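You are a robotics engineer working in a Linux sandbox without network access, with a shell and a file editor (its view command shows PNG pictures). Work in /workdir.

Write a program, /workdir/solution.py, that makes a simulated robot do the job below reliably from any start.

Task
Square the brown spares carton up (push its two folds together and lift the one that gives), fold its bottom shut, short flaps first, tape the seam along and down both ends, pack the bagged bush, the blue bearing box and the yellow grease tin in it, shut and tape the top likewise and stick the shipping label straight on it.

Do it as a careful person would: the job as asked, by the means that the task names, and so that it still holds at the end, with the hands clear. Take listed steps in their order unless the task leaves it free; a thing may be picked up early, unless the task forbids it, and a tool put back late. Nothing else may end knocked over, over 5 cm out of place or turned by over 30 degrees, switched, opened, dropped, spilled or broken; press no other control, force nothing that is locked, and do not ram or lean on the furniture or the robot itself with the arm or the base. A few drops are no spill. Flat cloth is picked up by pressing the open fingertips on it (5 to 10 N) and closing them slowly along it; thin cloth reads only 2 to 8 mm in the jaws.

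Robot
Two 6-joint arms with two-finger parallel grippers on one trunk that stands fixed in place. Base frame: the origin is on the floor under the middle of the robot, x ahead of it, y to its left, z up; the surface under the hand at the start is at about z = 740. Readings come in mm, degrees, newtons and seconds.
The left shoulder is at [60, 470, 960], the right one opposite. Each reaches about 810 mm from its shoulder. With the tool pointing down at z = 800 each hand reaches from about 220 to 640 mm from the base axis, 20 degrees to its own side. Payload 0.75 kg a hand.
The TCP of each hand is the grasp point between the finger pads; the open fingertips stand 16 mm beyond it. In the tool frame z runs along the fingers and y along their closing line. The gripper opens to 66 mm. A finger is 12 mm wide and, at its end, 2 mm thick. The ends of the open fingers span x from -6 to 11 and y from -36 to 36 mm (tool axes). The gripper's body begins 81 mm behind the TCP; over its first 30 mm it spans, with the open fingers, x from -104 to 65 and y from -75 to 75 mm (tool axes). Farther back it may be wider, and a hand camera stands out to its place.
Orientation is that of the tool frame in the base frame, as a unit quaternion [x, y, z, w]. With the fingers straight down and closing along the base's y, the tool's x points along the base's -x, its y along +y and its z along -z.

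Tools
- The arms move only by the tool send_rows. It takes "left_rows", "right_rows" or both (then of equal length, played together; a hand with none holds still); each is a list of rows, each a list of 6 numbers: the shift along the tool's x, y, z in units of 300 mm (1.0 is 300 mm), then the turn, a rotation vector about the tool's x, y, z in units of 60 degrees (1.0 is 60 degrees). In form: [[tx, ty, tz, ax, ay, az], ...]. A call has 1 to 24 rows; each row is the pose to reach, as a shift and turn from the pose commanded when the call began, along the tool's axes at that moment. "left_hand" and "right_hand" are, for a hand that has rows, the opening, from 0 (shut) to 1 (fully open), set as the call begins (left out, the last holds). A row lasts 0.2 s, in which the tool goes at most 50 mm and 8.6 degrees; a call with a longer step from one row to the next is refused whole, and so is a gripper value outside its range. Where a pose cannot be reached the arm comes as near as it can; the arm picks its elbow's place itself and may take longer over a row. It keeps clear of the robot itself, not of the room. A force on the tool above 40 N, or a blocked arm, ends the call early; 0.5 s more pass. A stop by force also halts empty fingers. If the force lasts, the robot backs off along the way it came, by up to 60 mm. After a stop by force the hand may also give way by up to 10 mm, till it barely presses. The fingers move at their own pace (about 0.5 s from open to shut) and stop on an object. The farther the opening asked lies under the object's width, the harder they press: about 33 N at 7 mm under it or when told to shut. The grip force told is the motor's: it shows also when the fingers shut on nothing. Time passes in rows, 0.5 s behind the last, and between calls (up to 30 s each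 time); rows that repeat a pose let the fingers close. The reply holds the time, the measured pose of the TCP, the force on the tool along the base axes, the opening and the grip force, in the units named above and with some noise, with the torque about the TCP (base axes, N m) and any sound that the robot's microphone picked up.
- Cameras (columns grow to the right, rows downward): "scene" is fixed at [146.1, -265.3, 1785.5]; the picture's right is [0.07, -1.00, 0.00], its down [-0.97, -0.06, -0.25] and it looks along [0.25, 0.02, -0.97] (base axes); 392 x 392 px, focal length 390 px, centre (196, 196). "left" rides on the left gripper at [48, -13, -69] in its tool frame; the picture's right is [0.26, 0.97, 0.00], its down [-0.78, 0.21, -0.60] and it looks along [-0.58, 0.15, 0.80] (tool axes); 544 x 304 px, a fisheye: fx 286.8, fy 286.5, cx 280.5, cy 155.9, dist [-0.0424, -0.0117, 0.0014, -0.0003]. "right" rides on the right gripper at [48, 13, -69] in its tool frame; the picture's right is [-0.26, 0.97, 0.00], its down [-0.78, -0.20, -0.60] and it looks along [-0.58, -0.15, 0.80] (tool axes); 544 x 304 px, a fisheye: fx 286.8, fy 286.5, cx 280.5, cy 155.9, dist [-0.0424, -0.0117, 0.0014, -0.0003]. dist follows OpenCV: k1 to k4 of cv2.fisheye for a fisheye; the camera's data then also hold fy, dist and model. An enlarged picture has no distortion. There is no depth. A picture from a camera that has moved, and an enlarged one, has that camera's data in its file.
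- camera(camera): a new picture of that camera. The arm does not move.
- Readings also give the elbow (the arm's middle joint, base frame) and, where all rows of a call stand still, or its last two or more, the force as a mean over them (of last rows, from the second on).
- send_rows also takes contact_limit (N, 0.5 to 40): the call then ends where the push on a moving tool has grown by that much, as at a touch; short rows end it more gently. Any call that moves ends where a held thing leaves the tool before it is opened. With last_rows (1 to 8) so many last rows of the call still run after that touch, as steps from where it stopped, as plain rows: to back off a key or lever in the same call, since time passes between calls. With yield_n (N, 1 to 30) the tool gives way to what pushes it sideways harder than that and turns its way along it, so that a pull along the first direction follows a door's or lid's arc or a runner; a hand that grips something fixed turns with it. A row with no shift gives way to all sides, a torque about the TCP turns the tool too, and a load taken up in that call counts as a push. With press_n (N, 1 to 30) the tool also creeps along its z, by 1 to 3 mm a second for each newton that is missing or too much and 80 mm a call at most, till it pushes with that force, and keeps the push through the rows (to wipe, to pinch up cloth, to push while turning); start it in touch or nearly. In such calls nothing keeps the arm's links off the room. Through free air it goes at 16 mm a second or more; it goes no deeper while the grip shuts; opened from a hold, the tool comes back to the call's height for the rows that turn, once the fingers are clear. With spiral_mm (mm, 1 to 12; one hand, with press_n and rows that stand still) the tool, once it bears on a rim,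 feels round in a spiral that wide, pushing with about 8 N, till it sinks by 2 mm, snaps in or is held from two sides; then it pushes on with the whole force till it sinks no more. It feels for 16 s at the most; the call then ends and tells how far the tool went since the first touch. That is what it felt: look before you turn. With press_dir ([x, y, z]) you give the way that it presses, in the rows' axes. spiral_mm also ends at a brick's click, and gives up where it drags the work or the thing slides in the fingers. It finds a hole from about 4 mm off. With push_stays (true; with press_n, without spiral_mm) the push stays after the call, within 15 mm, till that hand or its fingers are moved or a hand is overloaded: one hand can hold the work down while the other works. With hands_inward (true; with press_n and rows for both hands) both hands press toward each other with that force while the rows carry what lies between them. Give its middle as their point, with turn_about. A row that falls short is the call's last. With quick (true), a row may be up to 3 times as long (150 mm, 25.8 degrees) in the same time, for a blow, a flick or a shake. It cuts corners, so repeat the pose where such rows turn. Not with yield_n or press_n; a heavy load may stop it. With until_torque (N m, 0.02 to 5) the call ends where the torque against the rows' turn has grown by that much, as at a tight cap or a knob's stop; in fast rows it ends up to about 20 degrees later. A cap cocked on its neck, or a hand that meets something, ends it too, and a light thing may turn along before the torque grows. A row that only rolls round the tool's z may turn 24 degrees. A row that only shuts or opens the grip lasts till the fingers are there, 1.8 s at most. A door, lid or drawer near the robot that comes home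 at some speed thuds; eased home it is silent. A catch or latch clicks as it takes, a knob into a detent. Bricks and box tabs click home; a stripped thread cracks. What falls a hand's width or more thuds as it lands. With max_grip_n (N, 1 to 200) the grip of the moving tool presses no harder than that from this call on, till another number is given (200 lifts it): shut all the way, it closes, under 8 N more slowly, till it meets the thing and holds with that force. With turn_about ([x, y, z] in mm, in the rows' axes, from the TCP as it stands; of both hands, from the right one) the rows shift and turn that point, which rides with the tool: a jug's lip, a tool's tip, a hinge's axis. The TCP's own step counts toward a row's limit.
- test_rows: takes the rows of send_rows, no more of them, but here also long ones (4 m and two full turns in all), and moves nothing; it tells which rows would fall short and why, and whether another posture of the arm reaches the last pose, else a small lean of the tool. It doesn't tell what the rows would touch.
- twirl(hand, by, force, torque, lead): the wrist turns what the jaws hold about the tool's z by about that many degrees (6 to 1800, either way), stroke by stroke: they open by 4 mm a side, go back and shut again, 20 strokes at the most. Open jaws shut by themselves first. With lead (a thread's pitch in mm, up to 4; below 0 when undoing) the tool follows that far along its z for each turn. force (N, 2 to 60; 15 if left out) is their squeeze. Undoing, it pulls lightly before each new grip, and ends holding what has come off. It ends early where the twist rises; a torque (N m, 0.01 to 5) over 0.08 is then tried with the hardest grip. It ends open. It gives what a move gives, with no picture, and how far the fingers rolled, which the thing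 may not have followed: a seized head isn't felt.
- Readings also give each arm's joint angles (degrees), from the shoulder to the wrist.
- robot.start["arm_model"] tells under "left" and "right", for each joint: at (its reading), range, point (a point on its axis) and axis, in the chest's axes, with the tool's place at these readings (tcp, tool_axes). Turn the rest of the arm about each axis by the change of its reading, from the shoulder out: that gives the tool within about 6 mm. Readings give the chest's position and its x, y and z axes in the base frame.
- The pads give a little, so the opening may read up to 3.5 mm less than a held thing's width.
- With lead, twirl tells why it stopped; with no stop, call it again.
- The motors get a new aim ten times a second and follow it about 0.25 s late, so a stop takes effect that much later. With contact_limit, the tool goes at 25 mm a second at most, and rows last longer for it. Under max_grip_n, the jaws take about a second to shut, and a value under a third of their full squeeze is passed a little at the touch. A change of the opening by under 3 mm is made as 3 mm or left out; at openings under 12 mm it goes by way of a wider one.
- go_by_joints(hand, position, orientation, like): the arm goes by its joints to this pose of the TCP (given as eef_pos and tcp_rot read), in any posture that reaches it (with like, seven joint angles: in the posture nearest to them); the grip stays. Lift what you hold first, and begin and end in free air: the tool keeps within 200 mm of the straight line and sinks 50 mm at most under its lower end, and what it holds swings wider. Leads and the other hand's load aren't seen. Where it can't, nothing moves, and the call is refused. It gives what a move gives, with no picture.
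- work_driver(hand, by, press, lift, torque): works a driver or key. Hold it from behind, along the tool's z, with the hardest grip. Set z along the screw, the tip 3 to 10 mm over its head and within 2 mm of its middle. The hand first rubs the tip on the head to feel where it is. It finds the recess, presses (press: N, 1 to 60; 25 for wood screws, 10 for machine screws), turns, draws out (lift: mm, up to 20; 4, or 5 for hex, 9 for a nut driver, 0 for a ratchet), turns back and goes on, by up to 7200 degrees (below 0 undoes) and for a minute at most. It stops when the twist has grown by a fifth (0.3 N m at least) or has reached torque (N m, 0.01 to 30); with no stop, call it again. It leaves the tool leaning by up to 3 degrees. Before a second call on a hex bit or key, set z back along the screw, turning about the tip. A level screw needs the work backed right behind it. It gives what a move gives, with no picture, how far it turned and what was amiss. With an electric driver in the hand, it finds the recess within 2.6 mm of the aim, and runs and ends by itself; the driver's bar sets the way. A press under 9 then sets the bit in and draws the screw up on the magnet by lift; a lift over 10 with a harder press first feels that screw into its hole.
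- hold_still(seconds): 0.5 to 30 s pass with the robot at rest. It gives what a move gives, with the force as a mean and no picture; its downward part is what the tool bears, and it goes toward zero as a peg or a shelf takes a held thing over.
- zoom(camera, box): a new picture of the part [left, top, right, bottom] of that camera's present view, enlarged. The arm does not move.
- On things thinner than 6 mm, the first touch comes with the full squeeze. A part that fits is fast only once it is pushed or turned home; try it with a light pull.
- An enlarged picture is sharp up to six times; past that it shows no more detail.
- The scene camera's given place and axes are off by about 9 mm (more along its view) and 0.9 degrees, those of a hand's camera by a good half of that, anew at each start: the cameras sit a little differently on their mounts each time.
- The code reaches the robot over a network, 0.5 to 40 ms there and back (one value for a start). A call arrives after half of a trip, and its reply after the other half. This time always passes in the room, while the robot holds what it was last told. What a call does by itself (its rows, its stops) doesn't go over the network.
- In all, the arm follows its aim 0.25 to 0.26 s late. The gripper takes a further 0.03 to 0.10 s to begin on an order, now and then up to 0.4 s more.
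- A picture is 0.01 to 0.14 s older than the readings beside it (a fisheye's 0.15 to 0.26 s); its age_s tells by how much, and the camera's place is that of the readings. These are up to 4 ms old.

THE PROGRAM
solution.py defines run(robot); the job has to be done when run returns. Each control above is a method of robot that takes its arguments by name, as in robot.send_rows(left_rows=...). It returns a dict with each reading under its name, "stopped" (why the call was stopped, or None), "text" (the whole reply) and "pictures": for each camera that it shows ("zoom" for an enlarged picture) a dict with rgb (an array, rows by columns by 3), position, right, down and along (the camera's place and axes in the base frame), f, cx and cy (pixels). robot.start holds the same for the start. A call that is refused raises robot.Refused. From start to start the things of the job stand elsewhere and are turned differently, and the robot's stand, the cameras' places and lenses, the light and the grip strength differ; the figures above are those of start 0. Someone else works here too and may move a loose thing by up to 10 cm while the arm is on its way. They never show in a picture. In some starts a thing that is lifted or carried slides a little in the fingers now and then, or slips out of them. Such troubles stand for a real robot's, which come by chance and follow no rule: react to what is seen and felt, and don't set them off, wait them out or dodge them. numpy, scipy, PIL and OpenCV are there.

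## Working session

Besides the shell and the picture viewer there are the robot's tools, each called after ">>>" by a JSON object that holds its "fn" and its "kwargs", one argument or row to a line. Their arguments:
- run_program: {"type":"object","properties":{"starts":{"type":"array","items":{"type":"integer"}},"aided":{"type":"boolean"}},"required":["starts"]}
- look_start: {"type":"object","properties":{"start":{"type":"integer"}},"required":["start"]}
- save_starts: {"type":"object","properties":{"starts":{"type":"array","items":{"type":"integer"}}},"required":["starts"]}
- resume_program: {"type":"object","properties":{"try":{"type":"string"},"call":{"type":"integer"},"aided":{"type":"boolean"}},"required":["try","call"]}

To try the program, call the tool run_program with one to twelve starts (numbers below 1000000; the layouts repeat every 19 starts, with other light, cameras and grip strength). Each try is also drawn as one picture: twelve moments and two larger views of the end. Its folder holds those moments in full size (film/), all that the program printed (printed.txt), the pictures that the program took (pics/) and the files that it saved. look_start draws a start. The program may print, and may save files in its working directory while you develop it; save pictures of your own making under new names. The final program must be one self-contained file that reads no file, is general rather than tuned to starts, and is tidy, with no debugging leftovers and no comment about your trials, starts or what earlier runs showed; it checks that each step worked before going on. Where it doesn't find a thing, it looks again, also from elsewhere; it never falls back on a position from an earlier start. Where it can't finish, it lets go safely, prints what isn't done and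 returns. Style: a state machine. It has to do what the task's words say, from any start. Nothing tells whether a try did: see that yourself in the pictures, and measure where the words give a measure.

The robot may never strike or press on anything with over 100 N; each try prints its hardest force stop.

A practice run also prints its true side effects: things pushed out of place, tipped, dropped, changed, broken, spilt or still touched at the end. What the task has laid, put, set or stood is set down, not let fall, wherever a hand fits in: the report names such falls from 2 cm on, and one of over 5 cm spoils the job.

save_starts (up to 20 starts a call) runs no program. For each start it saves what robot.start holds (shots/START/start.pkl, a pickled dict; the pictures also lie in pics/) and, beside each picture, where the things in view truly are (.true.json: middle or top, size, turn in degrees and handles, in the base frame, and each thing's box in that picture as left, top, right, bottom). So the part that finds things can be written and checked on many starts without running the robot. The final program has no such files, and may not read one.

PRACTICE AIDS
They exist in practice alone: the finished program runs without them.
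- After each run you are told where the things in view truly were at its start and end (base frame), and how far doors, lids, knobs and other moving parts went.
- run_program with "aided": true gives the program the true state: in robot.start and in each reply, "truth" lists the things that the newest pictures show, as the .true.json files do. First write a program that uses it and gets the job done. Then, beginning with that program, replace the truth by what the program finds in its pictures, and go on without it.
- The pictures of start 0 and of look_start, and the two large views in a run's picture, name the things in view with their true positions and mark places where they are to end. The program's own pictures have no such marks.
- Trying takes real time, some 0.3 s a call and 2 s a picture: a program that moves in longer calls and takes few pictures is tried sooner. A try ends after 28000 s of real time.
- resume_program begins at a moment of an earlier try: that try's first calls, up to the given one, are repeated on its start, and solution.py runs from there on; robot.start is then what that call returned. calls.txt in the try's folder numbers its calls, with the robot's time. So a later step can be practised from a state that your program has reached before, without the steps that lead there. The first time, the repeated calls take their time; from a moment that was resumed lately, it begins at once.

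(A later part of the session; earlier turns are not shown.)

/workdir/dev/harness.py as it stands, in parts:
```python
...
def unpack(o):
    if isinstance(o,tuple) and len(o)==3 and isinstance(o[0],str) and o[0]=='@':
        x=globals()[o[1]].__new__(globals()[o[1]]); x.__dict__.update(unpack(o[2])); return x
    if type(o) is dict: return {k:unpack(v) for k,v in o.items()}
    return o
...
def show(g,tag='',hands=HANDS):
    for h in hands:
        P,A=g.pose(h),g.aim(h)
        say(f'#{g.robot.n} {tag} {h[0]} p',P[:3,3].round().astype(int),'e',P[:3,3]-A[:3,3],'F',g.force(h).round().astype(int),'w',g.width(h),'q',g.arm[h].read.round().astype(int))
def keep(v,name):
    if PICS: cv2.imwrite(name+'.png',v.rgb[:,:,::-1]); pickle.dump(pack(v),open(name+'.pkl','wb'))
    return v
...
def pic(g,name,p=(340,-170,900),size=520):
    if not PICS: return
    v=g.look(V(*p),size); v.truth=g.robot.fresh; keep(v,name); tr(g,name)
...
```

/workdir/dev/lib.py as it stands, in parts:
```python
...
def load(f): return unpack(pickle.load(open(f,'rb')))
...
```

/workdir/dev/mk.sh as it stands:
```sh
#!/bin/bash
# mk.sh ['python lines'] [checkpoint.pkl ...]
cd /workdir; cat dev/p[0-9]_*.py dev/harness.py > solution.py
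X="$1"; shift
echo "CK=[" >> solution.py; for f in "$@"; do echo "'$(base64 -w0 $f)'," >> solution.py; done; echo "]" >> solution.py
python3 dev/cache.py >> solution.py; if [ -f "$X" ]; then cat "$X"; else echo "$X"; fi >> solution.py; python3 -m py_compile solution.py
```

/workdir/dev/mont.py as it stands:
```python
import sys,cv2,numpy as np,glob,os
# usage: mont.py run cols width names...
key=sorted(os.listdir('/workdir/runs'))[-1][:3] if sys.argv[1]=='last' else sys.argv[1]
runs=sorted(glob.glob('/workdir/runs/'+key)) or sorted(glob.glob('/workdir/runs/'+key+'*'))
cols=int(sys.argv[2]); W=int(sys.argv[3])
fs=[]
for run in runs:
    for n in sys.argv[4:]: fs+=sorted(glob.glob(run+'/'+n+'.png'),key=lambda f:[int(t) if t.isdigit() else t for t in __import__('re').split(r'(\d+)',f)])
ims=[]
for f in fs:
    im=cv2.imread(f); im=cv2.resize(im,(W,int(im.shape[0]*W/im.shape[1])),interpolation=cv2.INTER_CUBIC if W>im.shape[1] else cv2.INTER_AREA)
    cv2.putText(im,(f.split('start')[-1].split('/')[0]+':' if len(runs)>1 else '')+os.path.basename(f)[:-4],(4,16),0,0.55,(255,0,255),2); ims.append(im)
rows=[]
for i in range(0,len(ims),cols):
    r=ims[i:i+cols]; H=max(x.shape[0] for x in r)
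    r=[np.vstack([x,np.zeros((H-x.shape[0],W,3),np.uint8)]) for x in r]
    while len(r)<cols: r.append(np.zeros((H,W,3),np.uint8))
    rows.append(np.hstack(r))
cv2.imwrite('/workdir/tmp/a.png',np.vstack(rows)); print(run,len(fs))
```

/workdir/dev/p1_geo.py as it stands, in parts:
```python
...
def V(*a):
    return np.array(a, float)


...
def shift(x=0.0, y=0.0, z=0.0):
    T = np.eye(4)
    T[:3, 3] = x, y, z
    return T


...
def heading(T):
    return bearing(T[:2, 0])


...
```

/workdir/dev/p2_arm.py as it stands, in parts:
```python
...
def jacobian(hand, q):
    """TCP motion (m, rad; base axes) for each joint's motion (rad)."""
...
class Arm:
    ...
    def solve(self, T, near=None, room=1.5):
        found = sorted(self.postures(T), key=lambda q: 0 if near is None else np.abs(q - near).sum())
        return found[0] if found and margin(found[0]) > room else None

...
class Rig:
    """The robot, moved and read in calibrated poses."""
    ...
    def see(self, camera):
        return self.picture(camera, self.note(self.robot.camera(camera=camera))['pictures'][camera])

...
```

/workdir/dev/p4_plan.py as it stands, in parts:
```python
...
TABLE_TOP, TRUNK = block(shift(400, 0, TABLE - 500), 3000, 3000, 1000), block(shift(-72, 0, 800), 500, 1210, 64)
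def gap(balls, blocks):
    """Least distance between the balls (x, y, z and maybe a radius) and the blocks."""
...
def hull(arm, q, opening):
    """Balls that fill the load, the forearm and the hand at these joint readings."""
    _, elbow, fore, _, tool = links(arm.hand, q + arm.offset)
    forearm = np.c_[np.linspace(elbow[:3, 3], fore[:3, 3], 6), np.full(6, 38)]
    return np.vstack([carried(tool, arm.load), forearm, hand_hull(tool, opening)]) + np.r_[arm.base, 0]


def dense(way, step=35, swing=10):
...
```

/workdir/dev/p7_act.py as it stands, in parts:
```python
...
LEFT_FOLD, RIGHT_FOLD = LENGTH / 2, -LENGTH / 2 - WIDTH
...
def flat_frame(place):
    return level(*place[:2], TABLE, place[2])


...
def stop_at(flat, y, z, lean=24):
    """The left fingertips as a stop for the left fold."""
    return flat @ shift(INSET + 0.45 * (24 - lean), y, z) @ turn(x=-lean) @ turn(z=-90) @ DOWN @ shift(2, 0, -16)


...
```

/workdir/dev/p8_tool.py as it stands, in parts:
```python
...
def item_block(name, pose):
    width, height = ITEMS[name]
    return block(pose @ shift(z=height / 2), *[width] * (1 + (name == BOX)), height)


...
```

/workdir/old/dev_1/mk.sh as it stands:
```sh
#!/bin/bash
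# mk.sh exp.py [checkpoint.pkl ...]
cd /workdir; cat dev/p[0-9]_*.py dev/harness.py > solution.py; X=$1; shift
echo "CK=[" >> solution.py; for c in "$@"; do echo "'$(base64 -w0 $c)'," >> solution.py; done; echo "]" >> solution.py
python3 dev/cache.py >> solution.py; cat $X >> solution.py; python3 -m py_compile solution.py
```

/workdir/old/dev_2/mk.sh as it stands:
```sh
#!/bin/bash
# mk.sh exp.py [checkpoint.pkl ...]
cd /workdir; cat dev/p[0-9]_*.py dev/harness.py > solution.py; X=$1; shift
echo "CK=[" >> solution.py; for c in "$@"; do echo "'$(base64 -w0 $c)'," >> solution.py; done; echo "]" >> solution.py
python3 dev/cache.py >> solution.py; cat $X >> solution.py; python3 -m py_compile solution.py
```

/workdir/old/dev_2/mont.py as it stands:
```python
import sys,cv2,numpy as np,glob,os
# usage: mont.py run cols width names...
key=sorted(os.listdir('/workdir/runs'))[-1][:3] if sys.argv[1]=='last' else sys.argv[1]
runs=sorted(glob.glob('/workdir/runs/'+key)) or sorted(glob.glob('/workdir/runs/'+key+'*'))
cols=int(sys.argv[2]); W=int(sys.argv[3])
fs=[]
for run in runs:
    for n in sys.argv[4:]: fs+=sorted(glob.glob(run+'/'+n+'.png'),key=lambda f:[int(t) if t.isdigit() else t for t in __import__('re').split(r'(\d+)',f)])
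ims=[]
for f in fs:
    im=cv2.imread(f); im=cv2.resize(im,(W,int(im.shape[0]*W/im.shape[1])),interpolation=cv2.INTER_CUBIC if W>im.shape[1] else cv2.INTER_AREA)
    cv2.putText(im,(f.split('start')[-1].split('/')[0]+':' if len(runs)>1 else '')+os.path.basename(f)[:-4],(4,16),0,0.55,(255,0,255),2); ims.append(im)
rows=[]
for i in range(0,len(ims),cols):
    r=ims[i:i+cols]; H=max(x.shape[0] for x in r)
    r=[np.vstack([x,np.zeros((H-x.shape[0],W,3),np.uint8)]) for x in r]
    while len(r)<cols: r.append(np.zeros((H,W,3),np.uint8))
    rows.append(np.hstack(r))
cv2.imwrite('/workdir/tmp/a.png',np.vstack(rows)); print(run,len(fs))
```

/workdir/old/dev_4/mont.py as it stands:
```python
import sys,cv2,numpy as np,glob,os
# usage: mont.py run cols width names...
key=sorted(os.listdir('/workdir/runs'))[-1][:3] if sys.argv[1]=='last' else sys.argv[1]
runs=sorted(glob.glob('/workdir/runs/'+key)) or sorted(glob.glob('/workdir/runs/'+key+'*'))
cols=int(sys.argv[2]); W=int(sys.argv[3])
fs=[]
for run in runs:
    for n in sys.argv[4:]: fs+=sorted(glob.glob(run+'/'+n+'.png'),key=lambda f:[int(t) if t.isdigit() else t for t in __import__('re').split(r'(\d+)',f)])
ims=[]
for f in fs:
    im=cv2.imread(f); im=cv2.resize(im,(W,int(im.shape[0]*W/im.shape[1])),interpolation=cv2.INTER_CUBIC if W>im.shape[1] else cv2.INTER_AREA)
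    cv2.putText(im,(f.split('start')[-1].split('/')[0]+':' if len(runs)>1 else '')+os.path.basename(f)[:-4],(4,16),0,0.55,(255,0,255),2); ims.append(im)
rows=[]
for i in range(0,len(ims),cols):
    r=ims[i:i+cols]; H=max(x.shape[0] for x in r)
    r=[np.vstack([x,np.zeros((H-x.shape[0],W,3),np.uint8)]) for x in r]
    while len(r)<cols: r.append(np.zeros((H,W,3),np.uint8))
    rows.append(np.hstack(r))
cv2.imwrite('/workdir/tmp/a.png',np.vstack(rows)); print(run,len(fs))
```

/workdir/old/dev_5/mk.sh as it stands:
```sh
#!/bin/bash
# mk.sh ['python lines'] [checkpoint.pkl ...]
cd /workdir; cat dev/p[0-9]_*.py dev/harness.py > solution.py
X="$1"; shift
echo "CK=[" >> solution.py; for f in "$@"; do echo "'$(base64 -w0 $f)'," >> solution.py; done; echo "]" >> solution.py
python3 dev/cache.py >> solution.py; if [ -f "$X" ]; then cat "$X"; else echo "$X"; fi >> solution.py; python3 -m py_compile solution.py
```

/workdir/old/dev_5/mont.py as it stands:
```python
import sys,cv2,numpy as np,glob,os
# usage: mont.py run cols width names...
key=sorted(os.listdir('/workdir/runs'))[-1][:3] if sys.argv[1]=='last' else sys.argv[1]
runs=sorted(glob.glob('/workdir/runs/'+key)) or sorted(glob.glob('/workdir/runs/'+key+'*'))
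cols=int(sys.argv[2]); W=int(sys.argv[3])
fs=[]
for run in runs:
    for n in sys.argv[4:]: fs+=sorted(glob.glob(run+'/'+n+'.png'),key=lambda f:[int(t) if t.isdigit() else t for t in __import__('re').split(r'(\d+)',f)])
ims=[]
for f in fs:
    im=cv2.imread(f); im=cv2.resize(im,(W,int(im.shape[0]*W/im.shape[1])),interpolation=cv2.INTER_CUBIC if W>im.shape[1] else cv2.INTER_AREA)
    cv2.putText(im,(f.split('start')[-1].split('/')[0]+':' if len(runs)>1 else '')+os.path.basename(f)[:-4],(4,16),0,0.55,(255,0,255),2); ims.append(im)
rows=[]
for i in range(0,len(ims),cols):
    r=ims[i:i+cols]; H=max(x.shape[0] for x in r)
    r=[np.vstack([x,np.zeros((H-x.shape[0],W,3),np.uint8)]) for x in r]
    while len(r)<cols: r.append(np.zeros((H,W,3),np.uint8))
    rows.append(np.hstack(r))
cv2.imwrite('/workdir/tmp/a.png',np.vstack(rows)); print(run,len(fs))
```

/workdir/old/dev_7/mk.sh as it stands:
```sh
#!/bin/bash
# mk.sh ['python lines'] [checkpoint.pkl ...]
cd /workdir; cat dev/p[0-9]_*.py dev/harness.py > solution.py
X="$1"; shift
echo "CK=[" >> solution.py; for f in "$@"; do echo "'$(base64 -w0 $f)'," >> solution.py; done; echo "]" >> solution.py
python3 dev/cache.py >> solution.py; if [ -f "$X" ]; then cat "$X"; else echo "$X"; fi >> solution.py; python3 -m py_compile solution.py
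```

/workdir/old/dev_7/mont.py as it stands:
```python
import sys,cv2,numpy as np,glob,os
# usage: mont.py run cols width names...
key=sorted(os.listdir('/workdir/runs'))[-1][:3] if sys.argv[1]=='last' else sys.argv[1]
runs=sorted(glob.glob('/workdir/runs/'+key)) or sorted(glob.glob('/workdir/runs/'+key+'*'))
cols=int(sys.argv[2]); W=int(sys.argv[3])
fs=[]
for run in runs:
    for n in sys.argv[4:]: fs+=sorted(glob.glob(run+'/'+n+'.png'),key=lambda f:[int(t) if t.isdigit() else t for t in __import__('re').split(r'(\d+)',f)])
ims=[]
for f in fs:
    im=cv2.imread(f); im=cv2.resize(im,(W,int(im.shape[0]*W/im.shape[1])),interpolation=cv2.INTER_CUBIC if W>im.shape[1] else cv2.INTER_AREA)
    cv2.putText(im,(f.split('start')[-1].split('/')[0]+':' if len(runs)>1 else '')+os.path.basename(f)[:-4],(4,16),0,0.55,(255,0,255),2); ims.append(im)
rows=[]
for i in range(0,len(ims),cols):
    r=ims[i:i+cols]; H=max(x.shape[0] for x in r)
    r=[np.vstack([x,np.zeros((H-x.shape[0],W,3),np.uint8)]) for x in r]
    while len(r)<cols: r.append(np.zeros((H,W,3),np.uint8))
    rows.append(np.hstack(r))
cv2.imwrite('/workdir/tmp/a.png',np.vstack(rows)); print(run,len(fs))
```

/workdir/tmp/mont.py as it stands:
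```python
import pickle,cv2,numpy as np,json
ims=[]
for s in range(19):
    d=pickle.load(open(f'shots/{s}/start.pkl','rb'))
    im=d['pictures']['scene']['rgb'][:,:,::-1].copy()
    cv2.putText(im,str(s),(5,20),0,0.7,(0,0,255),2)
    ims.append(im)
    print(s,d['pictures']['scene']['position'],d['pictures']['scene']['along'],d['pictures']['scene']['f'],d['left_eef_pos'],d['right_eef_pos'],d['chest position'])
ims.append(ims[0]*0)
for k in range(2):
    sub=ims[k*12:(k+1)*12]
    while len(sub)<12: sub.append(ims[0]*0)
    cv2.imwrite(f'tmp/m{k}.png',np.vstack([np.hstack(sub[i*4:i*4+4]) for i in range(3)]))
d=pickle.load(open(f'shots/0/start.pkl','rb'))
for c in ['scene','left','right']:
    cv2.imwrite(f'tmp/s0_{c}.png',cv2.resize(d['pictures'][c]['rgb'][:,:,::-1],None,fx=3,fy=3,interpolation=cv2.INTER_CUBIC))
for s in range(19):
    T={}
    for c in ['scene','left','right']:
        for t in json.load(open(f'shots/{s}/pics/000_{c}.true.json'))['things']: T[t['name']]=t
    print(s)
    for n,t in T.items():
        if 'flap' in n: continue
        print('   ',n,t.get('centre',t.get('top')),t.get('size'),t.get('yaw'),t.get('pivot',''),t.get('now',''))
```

```bash
cd /workdir; python3 - <<'E'
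exec(open('/workdir/dev/lib.py').read())
job=unpack(pickle.load(open('runs/091_start31/ck_114_square.pkl','rb'))[1]); arm=job.rig.arm['left']
print(job.place,job.slide,job.label[:3,3],heading(job.label),arm.offset,arm.base)
flat=flat_frame(job.place)@shift(y=5); slid=flat@shift(y=-30); q=V(64,47,51,8,61,-31)
for T in dense([stop_at(flat,LEFT_FOLD,6),stop_at(slid,LEFT_FOLD,8,35),stop_at(slid,LEFT_FOLD,11,50)],12,7):
    q=arm.solve(T,q); H=hull(arm,q,36); J=jacobian('left',q)
    print(T[:3,3],q,'feeder',[round(gap(H,[b]),1) for b in job.feeder],'trunk %.0f'%gap(H,[TRUNK]),'table %.0f'%gap(H[:-4],[TABLE_TOP]),'items',[round(gap(H,[item_block(*i)])) for i in job.items.items()],'smin %.3f'%np.linalg.svd(J)[1][-1])
E
grep -E "STOP|feeder|label" runs/091_start31/log.txt | cut -c1-200| head -5; python3 - <<'E'
import json
for t in json.load(open('/workdir/shots/12/pics/000_scene.true.json'))['things']:
    if 'feeder' in t['name'] or 'label' in t['name']: print(t)
E
```

```text
[ 322.  -257.4   -0.3] 30 [375.8  21.3 815. ] 15.510322567728867 [-0.8 -0.1 -0.3  4.  -0.6 -0.7] [-0.6  3.6 -1.2]
[ 311.8 -124.   759.8] [ 64.7  62.4  48.1   9.9  49.6 -33. ] feeder [np.float64(27.2), np.float64(6.8)] trunk 58 table 34 items [56, 131, 223] smin 0.076
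[ 310.1 -133.2  759.9] [ 64.8  62.2  49.7  13.1  45.3 -35.4] feeder [np.float64(30.5), np.float64(12.5)] trunk 56 table 33 items [59, 135, 220] smin 0.079
[ 308.4 -142.4  759.9] [ 64.8  62.2  50.9  16.8  41.1 -38.3] feeder [np.float64(33.9), np.float64(19.2)] trunk 54 table 32 items [63, 139, 217] smin 0.081
[ 306.7 -151.5  760. ] [ 64.9  62.5  51.9  21.2  37.2 -42. ] feeder [np.float64(36.8), np.float64(26.7)] trunk 52 table 31 items [68, 143, 213] smin 0.081
[ 304.4 -150.6  759.9] [ 64.5  60.3  58.7  32.   30.1 -52.7] feeder [np.float64(27.7), np.float64(27.4)] trunk 50 table 26 items [63, 138, 206] smin 0.084
[ 302.2 -149.7  759.8] [ 64.   59.   64.1  47.6  24.9 -68.3] feeder [np.float64(19.3), np.float64(27.1)] trunk 48 table 19 items [59, 133, 195] smin 0.073
[ 299.9 -148.8  759.8] [ 63.6  58.3  68.5  68.1  22.5 -88.7] feeder [np.float64(12.0), np.float64(18.5)] trunk 45 table 11 items [56, 117, 181] smin 0.063
  STOP #128 stopped in row 3 (left hand): the force on the tool passed its limit at 40 N (the readings are from after the stop); the commanded pose is now the measured one
END t 193 calls 136 ['square the carton', 'shut and tape its bottom', 'pack the bagged bush', 'pack the blue bearing box', 'pack the yellow grease tin', 'shut and tape its top', 'stick the label on'] 
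{'name': 'shipping label', 'centre': [378.0, 24.0, 815.0], 'size': [76.0, 114.0, 0.0], 'yaw': -74.0, 'tilt': 0, 'foot_top_z': [814.0, 816.0], 'box': [71, 195, 135, 242]}
{'name': 'label feeder', 'centre': [403.0, 31.0, 777.0], 'size': [120.0, 118.0, 75.0], 'yaw': -74.0, 'tilt': 0, 'foot_top_z': [740.0, 815.0], 'box': [55, 185, 129, 260]}
```

View /workdir/runs/091_start31/film.png

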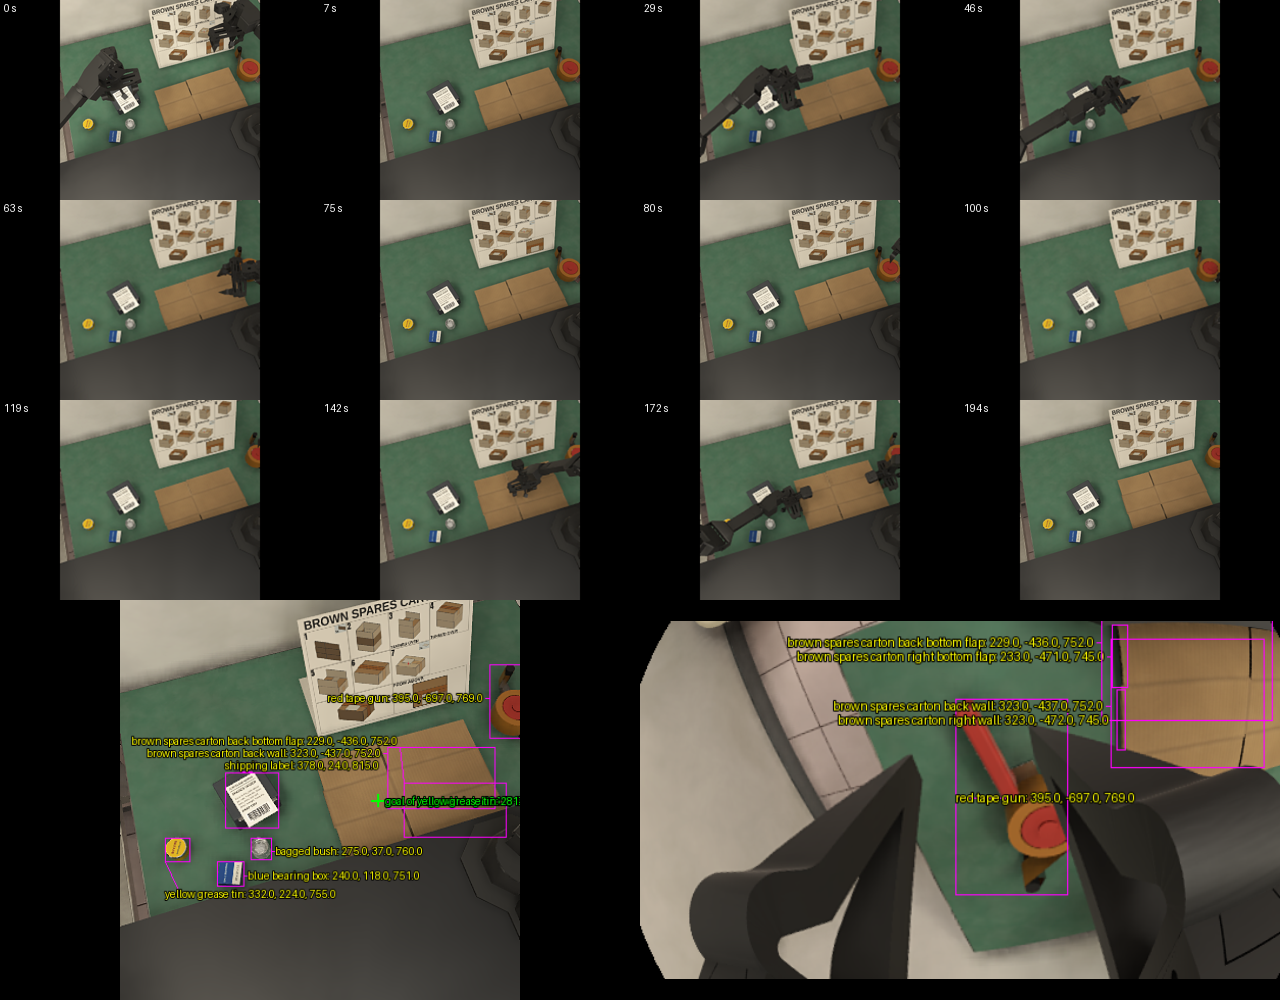

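```bash
cd /workdir; grep -n "STOP" dev/harness.py | head -3; cat > tmp/x6.py <<'E'
_play=Rig.play
def play(g,paths,**k):
    try: _play(g,paths,**k)
    finally:
        if len(paths)==2: show(g,'.')
    if len(paths)==2 and g.robot.n>124: pic(g,'p%d'%g.robot.n,(320,-200,780),480); keep(g.see('left'),'l%d'%g.robot.n)
Rig.play=play
STOP_AT=lambda job,name: job.rig.robot.n>116
E
dev/mk.sh tmp/x6.py runs/091_start31/ck_114_square.pkl
```

```text
15:            if r.get('stopped'): say('  STOP #%d'%s.n,r['stopped'][:160])
98:STOP_AT=None; CACHE=True; PICS=True
105:        if STOP_AT and STOP_AT(job,state.__name__): break
```

>>> {"fn": "resume_program", "kwargs": {
  "try": "091_start31",
  "call": 114,
  "aided": true
}}

```text
start 31: the program ran to its end; ended at 195 s after 34 calls; force stops 0; side effects: none; picture: runs/093_start31/film.png
truly, at the start (base frame, mm): brown spares carton middle [278.0, -240.0, 742.0], turned -89.0 degrees; bagged bush middle [275.0, 37.0, 760.0], turned -65.0 degrees; brown spares carton inside top [233.0, -241.0, 828.0], turned -89.0 degrees; blue bearing box middle [240.0, 118.0, 751.0], turned -20.0 degrees; yellow grease tin middle [332.0, 224.0, 755.0], turned 155.0 degrees; shipping label middle [378.0, 24.0, 815.0], turned -74.0 degrees; brown spares carton back top flap middle [376.0, -407.0, 752.0], turned to 0.0 degrees (shut 90.0, open 0.0); brown spares carton back wall middle [282.0, -410.0, 752.0], turned to 178.0 degrees (shut 90.0, open 0.0); carton leaflet middle [620.0, -392.0, 873.0], turned -91.0 degrees; label feeder middle [403.0, 31.0, 777.0], turned -74.0 degrees; brown spares carton front top flap middle [372.0, -237.0, 742.0], turned to 0.0 degrees (shut 90.0, open 0.0); red tape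 gun middle [341.0, -632.0, 769.0], turned 31.0 degrees; brown spares carton back bottom flap middle [188.0, -412.0, 752.0], turned to 0.0 degrees (shut 90.0, open 0.0); brown spares carton left top flap middle [367.0, -202.0, 749.0], turned to 0.0 degrees (shut 90.0, open 0.0); brown spares carton left wall middle [277.0, -205.0, 749.0], turned to 2.0 degrees (shut 90.0, open 0.0); brown spares carton front bottom flap middle [184.0, -242.0, 742.0], turned to 0.0 degrees (shut 90.0, open 0.0)
truly, at the end (base frame, mm): brown spares carton middle [323.0, -277.0, 742.0], turned -89.0 degrees; bagged bush middle [275.0, 37.0, 760.0], turned -65.0 degrees; blue bearing box middle [240.0, 118.0, 751.0], turned -20.0 degrees; yellow grease tin middle [332.0, 224.0, 755.0], turned 155.0 degrees; shipping label middle [378.0, 24.0, 815.0], turned -74.0 degrees; red tape gun middle [395.0, -697.0, 769.0], turned 13.0 degrees; brown spares carton right bottom flap middle [236.0, -410.0, 828.0], turned to -0.0 degrees (shut 90.0, open 0.0); brown spares carton right wall middle [326.0, -408.0, 828.0], turned to 83.8 degrees (shut 90.0, open 0.0); brown spares carton back bottom flap middle [230.0, -297.0, 914.0], turned to 0.0 degrees (shut 90.0, open 0.0)
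truly, parts that move: brown spares carton back top flap turns from 90 (shut) to 0 (open) degrees: 0 at the start, 0 to 0 on the way, 0 at the end; brown spares carton back wall turns from 90 (shut) to 0 (open) degrees: 178 at the start, 45 to 178 on the way, 96.2 at the end; brown spares carton front top flap turns from 90 (shut) to 0 (open) degrees: 0 at the start, 0 to 0.1 on the way, 0.1 at the end; brown spares carton back bottom flap turns from 90 (shut) to 0 (open) degrees: 0 at the start, 0 to 0 on the way, 0 at the end; brown spares carton left top flap turns from 90 (shut) to 0 (open) degrees: 0 at the start, 0 to 0 on the way, 0 at the end; brown spares carton left wall turns from 90 (shut) to 0 (open) degrees: 2 at the start, 2 to 135.1 on the way, 83.8 at the end; brown spares carton front bottom flap turns from 90 (shut) to 0 (open) degrees: 0 at the start, 0 to 0.1 on the way, 0.1 at the end; brown spares carton left bottom flap turns from 90 (shut) to 0 (open) degrees: 0 at the start, 0 to 0 on the way, 0 at the end
Not done: shut and tape its bottom; pack the bagged bush; pack the blue bearing box; pack the yellow grease tin; shut and tape its top; stick the label on
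```

```bash
cd /workdir; grep -E "^#|TRUTH|up " runs/093_start31/log.txt | cut -c1-130 | sed -n 12,44p; python3 dev/mont.py 093_start31 4 400 'p1[23]*' 'l1[23]*'
```

```text
#122 . r p [ 309 -549  759] e [-0.1 -0.2  0.3] F [-1 -4 -1] w 35.8 q [ -15   16  140   -5   23 -104]
#124 . l p [ 313 -124  757] e [ 1.2 -1.1  1.1] F [ 1 16  7] w 36.1 q [ 65  62  49  10  48 -33]
#124 . r p [ 310 -547  774] e [0.7 1.1 1.5] F [  0 -16   0] w 35.8 q [ -14   13  140   -5   26 -104]
   up [-13.4 123.3   2.3] [  -9.2 -274.7   74.3]
#126 . l p [ 310 -125  757] e [-1.7 -2.4  0.8] F [1 2 6] w 36.1 q [ 65  62  49  10  48 -32]
#126 . r p [ 310 -534  826] e [ 0.6 -1.9  1.3] F [-1 -5 -1] w 35.8 q [ -12    2  139   -5   38 -101]
   TRUTH p126 carton@[ 323 -252  742] y-89.0 t0 bw=154 lw=26
#129 . l p [ 313 -123  757] e [ 1.3  2.  -2.7] F [-1  5 -1] w 36.1 q [ 65  63  48  10  50 -32]
#129 . r p [ 311 -501  874] e [ 1.7 -2.8  1. ] F [ 1 -4 -2] w 35.8 q [ -2  -7 137 -10  49 -88]
   TRUTH p129 carton@[ 326 -250  745] y-90.0 t1 bw=137 lw=43
#132 . l p [ 309 -149  759] e [ 2.5  2.9 -1.3] F [ 0  2 -1] w 36.1 q [ 65  62  52  21  38 -41]
#132 . r p [ 310 -529  875] e [ 1.  -1.2  2.1] F [-1 -2  0] w 35.8 q [ -8  -7 136  -9  48 -95]
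   TRUTH p132 carton@[ 323 -279  746] y-89.0 t0 bw=136 lw=44
#135 . l p [ 308 -145  756] e [ 7.8  3.8 -3.3] F [ 4 -2 -2] w 35.8 q [ 63  59  68  66  22 -87]
#135 . r p [ 311 -477  909] e [1.7 1.4 1.4] F [ 0 -1 -3] w 35.8 q [ 13 -10 134 -22  59 -68]
   TRUTH p135 carton@[ 322 -277  745] y-89.0 t1 bw=115 lw=65
#139 98 l p [ 307 -145  756] e [ 7.1  4.7 -3.9] F [ 3  2 -3] w 36.1 q [ 63  59  69  68  22 -88]
#139 98 r p [ 312 -384  922] e [ 1.9 -1.8 -0.3] F [-2 -6 13] w 36.1 q [ 37  -1 123 -26  73 -45]
#141 alone r p [ 310 -378  920] e [ 0.1  4.2 -2.4] F [0 0 8] w 35.8 q [ 38  -1 123 -25  73 -44]
#142 135 r p [ 310 -285  874] e [-0.9 -0.  -0.3] F [-6 -4 13] w 35.3 q [ 51  17 110 -24  76 -30]
#143 pressed r p [ 312 -280  874] e [ 0.7  5.3 -0.2] F [ -2 -12  30] w 36.1 q [ 51  18 110 -24  76 -31]
   TRUTH  carton@[ 323 -277  742] y-89.0 t0 rw=84 pe gun@[ 395 -697  769] y13.0 t0
== stand_up #148 t 195
/workdir/runs/093_start31 8
```

View /workdir/tmp/a.png

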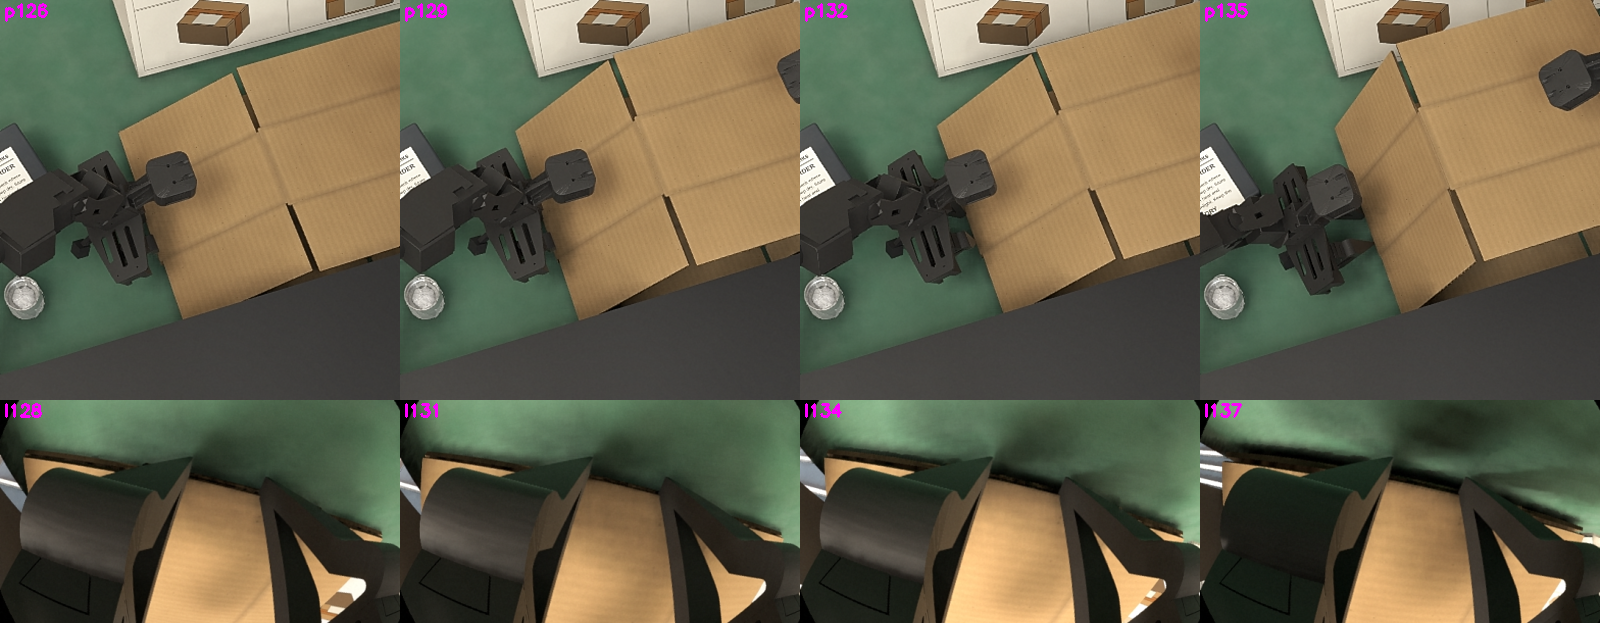

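```bash
cd /workdir && ls && wc -l dev/p*.py && cat dev/mk.sh && ls runs | tail -20
```

```text
__pycache__
dev
old
pics
runs
shots
solution.py
start0
tmp
    94 dev/p1_geo.py
   270 dev/p2_arm.py
   215 dev/p3_see.py
   177 dev/p4_plan.py
   127 dev/p5_cal.py
   227 dev/p6_find.py
   468 dev/p7_act.py
   433 dev/p8_tool.py
   606 dev/p9_job.py
  2617 total
#!/bin/bash
# mk.sh ['python lines'] [checkpoint.pkl ...]
cd /workdir; cat dev/p[0-9]_*.py dev/harness.py > solution.py
X="$1"; shift
echo "CK=[" >> solution.py; for f in "$@"; do echo "'$(base64 -w0 $f)'," >> solution.py; done; echo "]" >> solution.py
python3 dev/cache.py >> solution.py; if [ -f "$X" ]; then cat "$X"; else echo "$X"; fi >> solution.py; python3 -m py_compile solution.py
083_start3
084_start5
085_start3
086_start1
087_start10
088_start17
089_start3
090_start1
091_start130
091_start135
091_start26
091_start29
091_start30
091_start31
091_start34
091_start37
092_start1
092_start34
092_start8
093_start31
```

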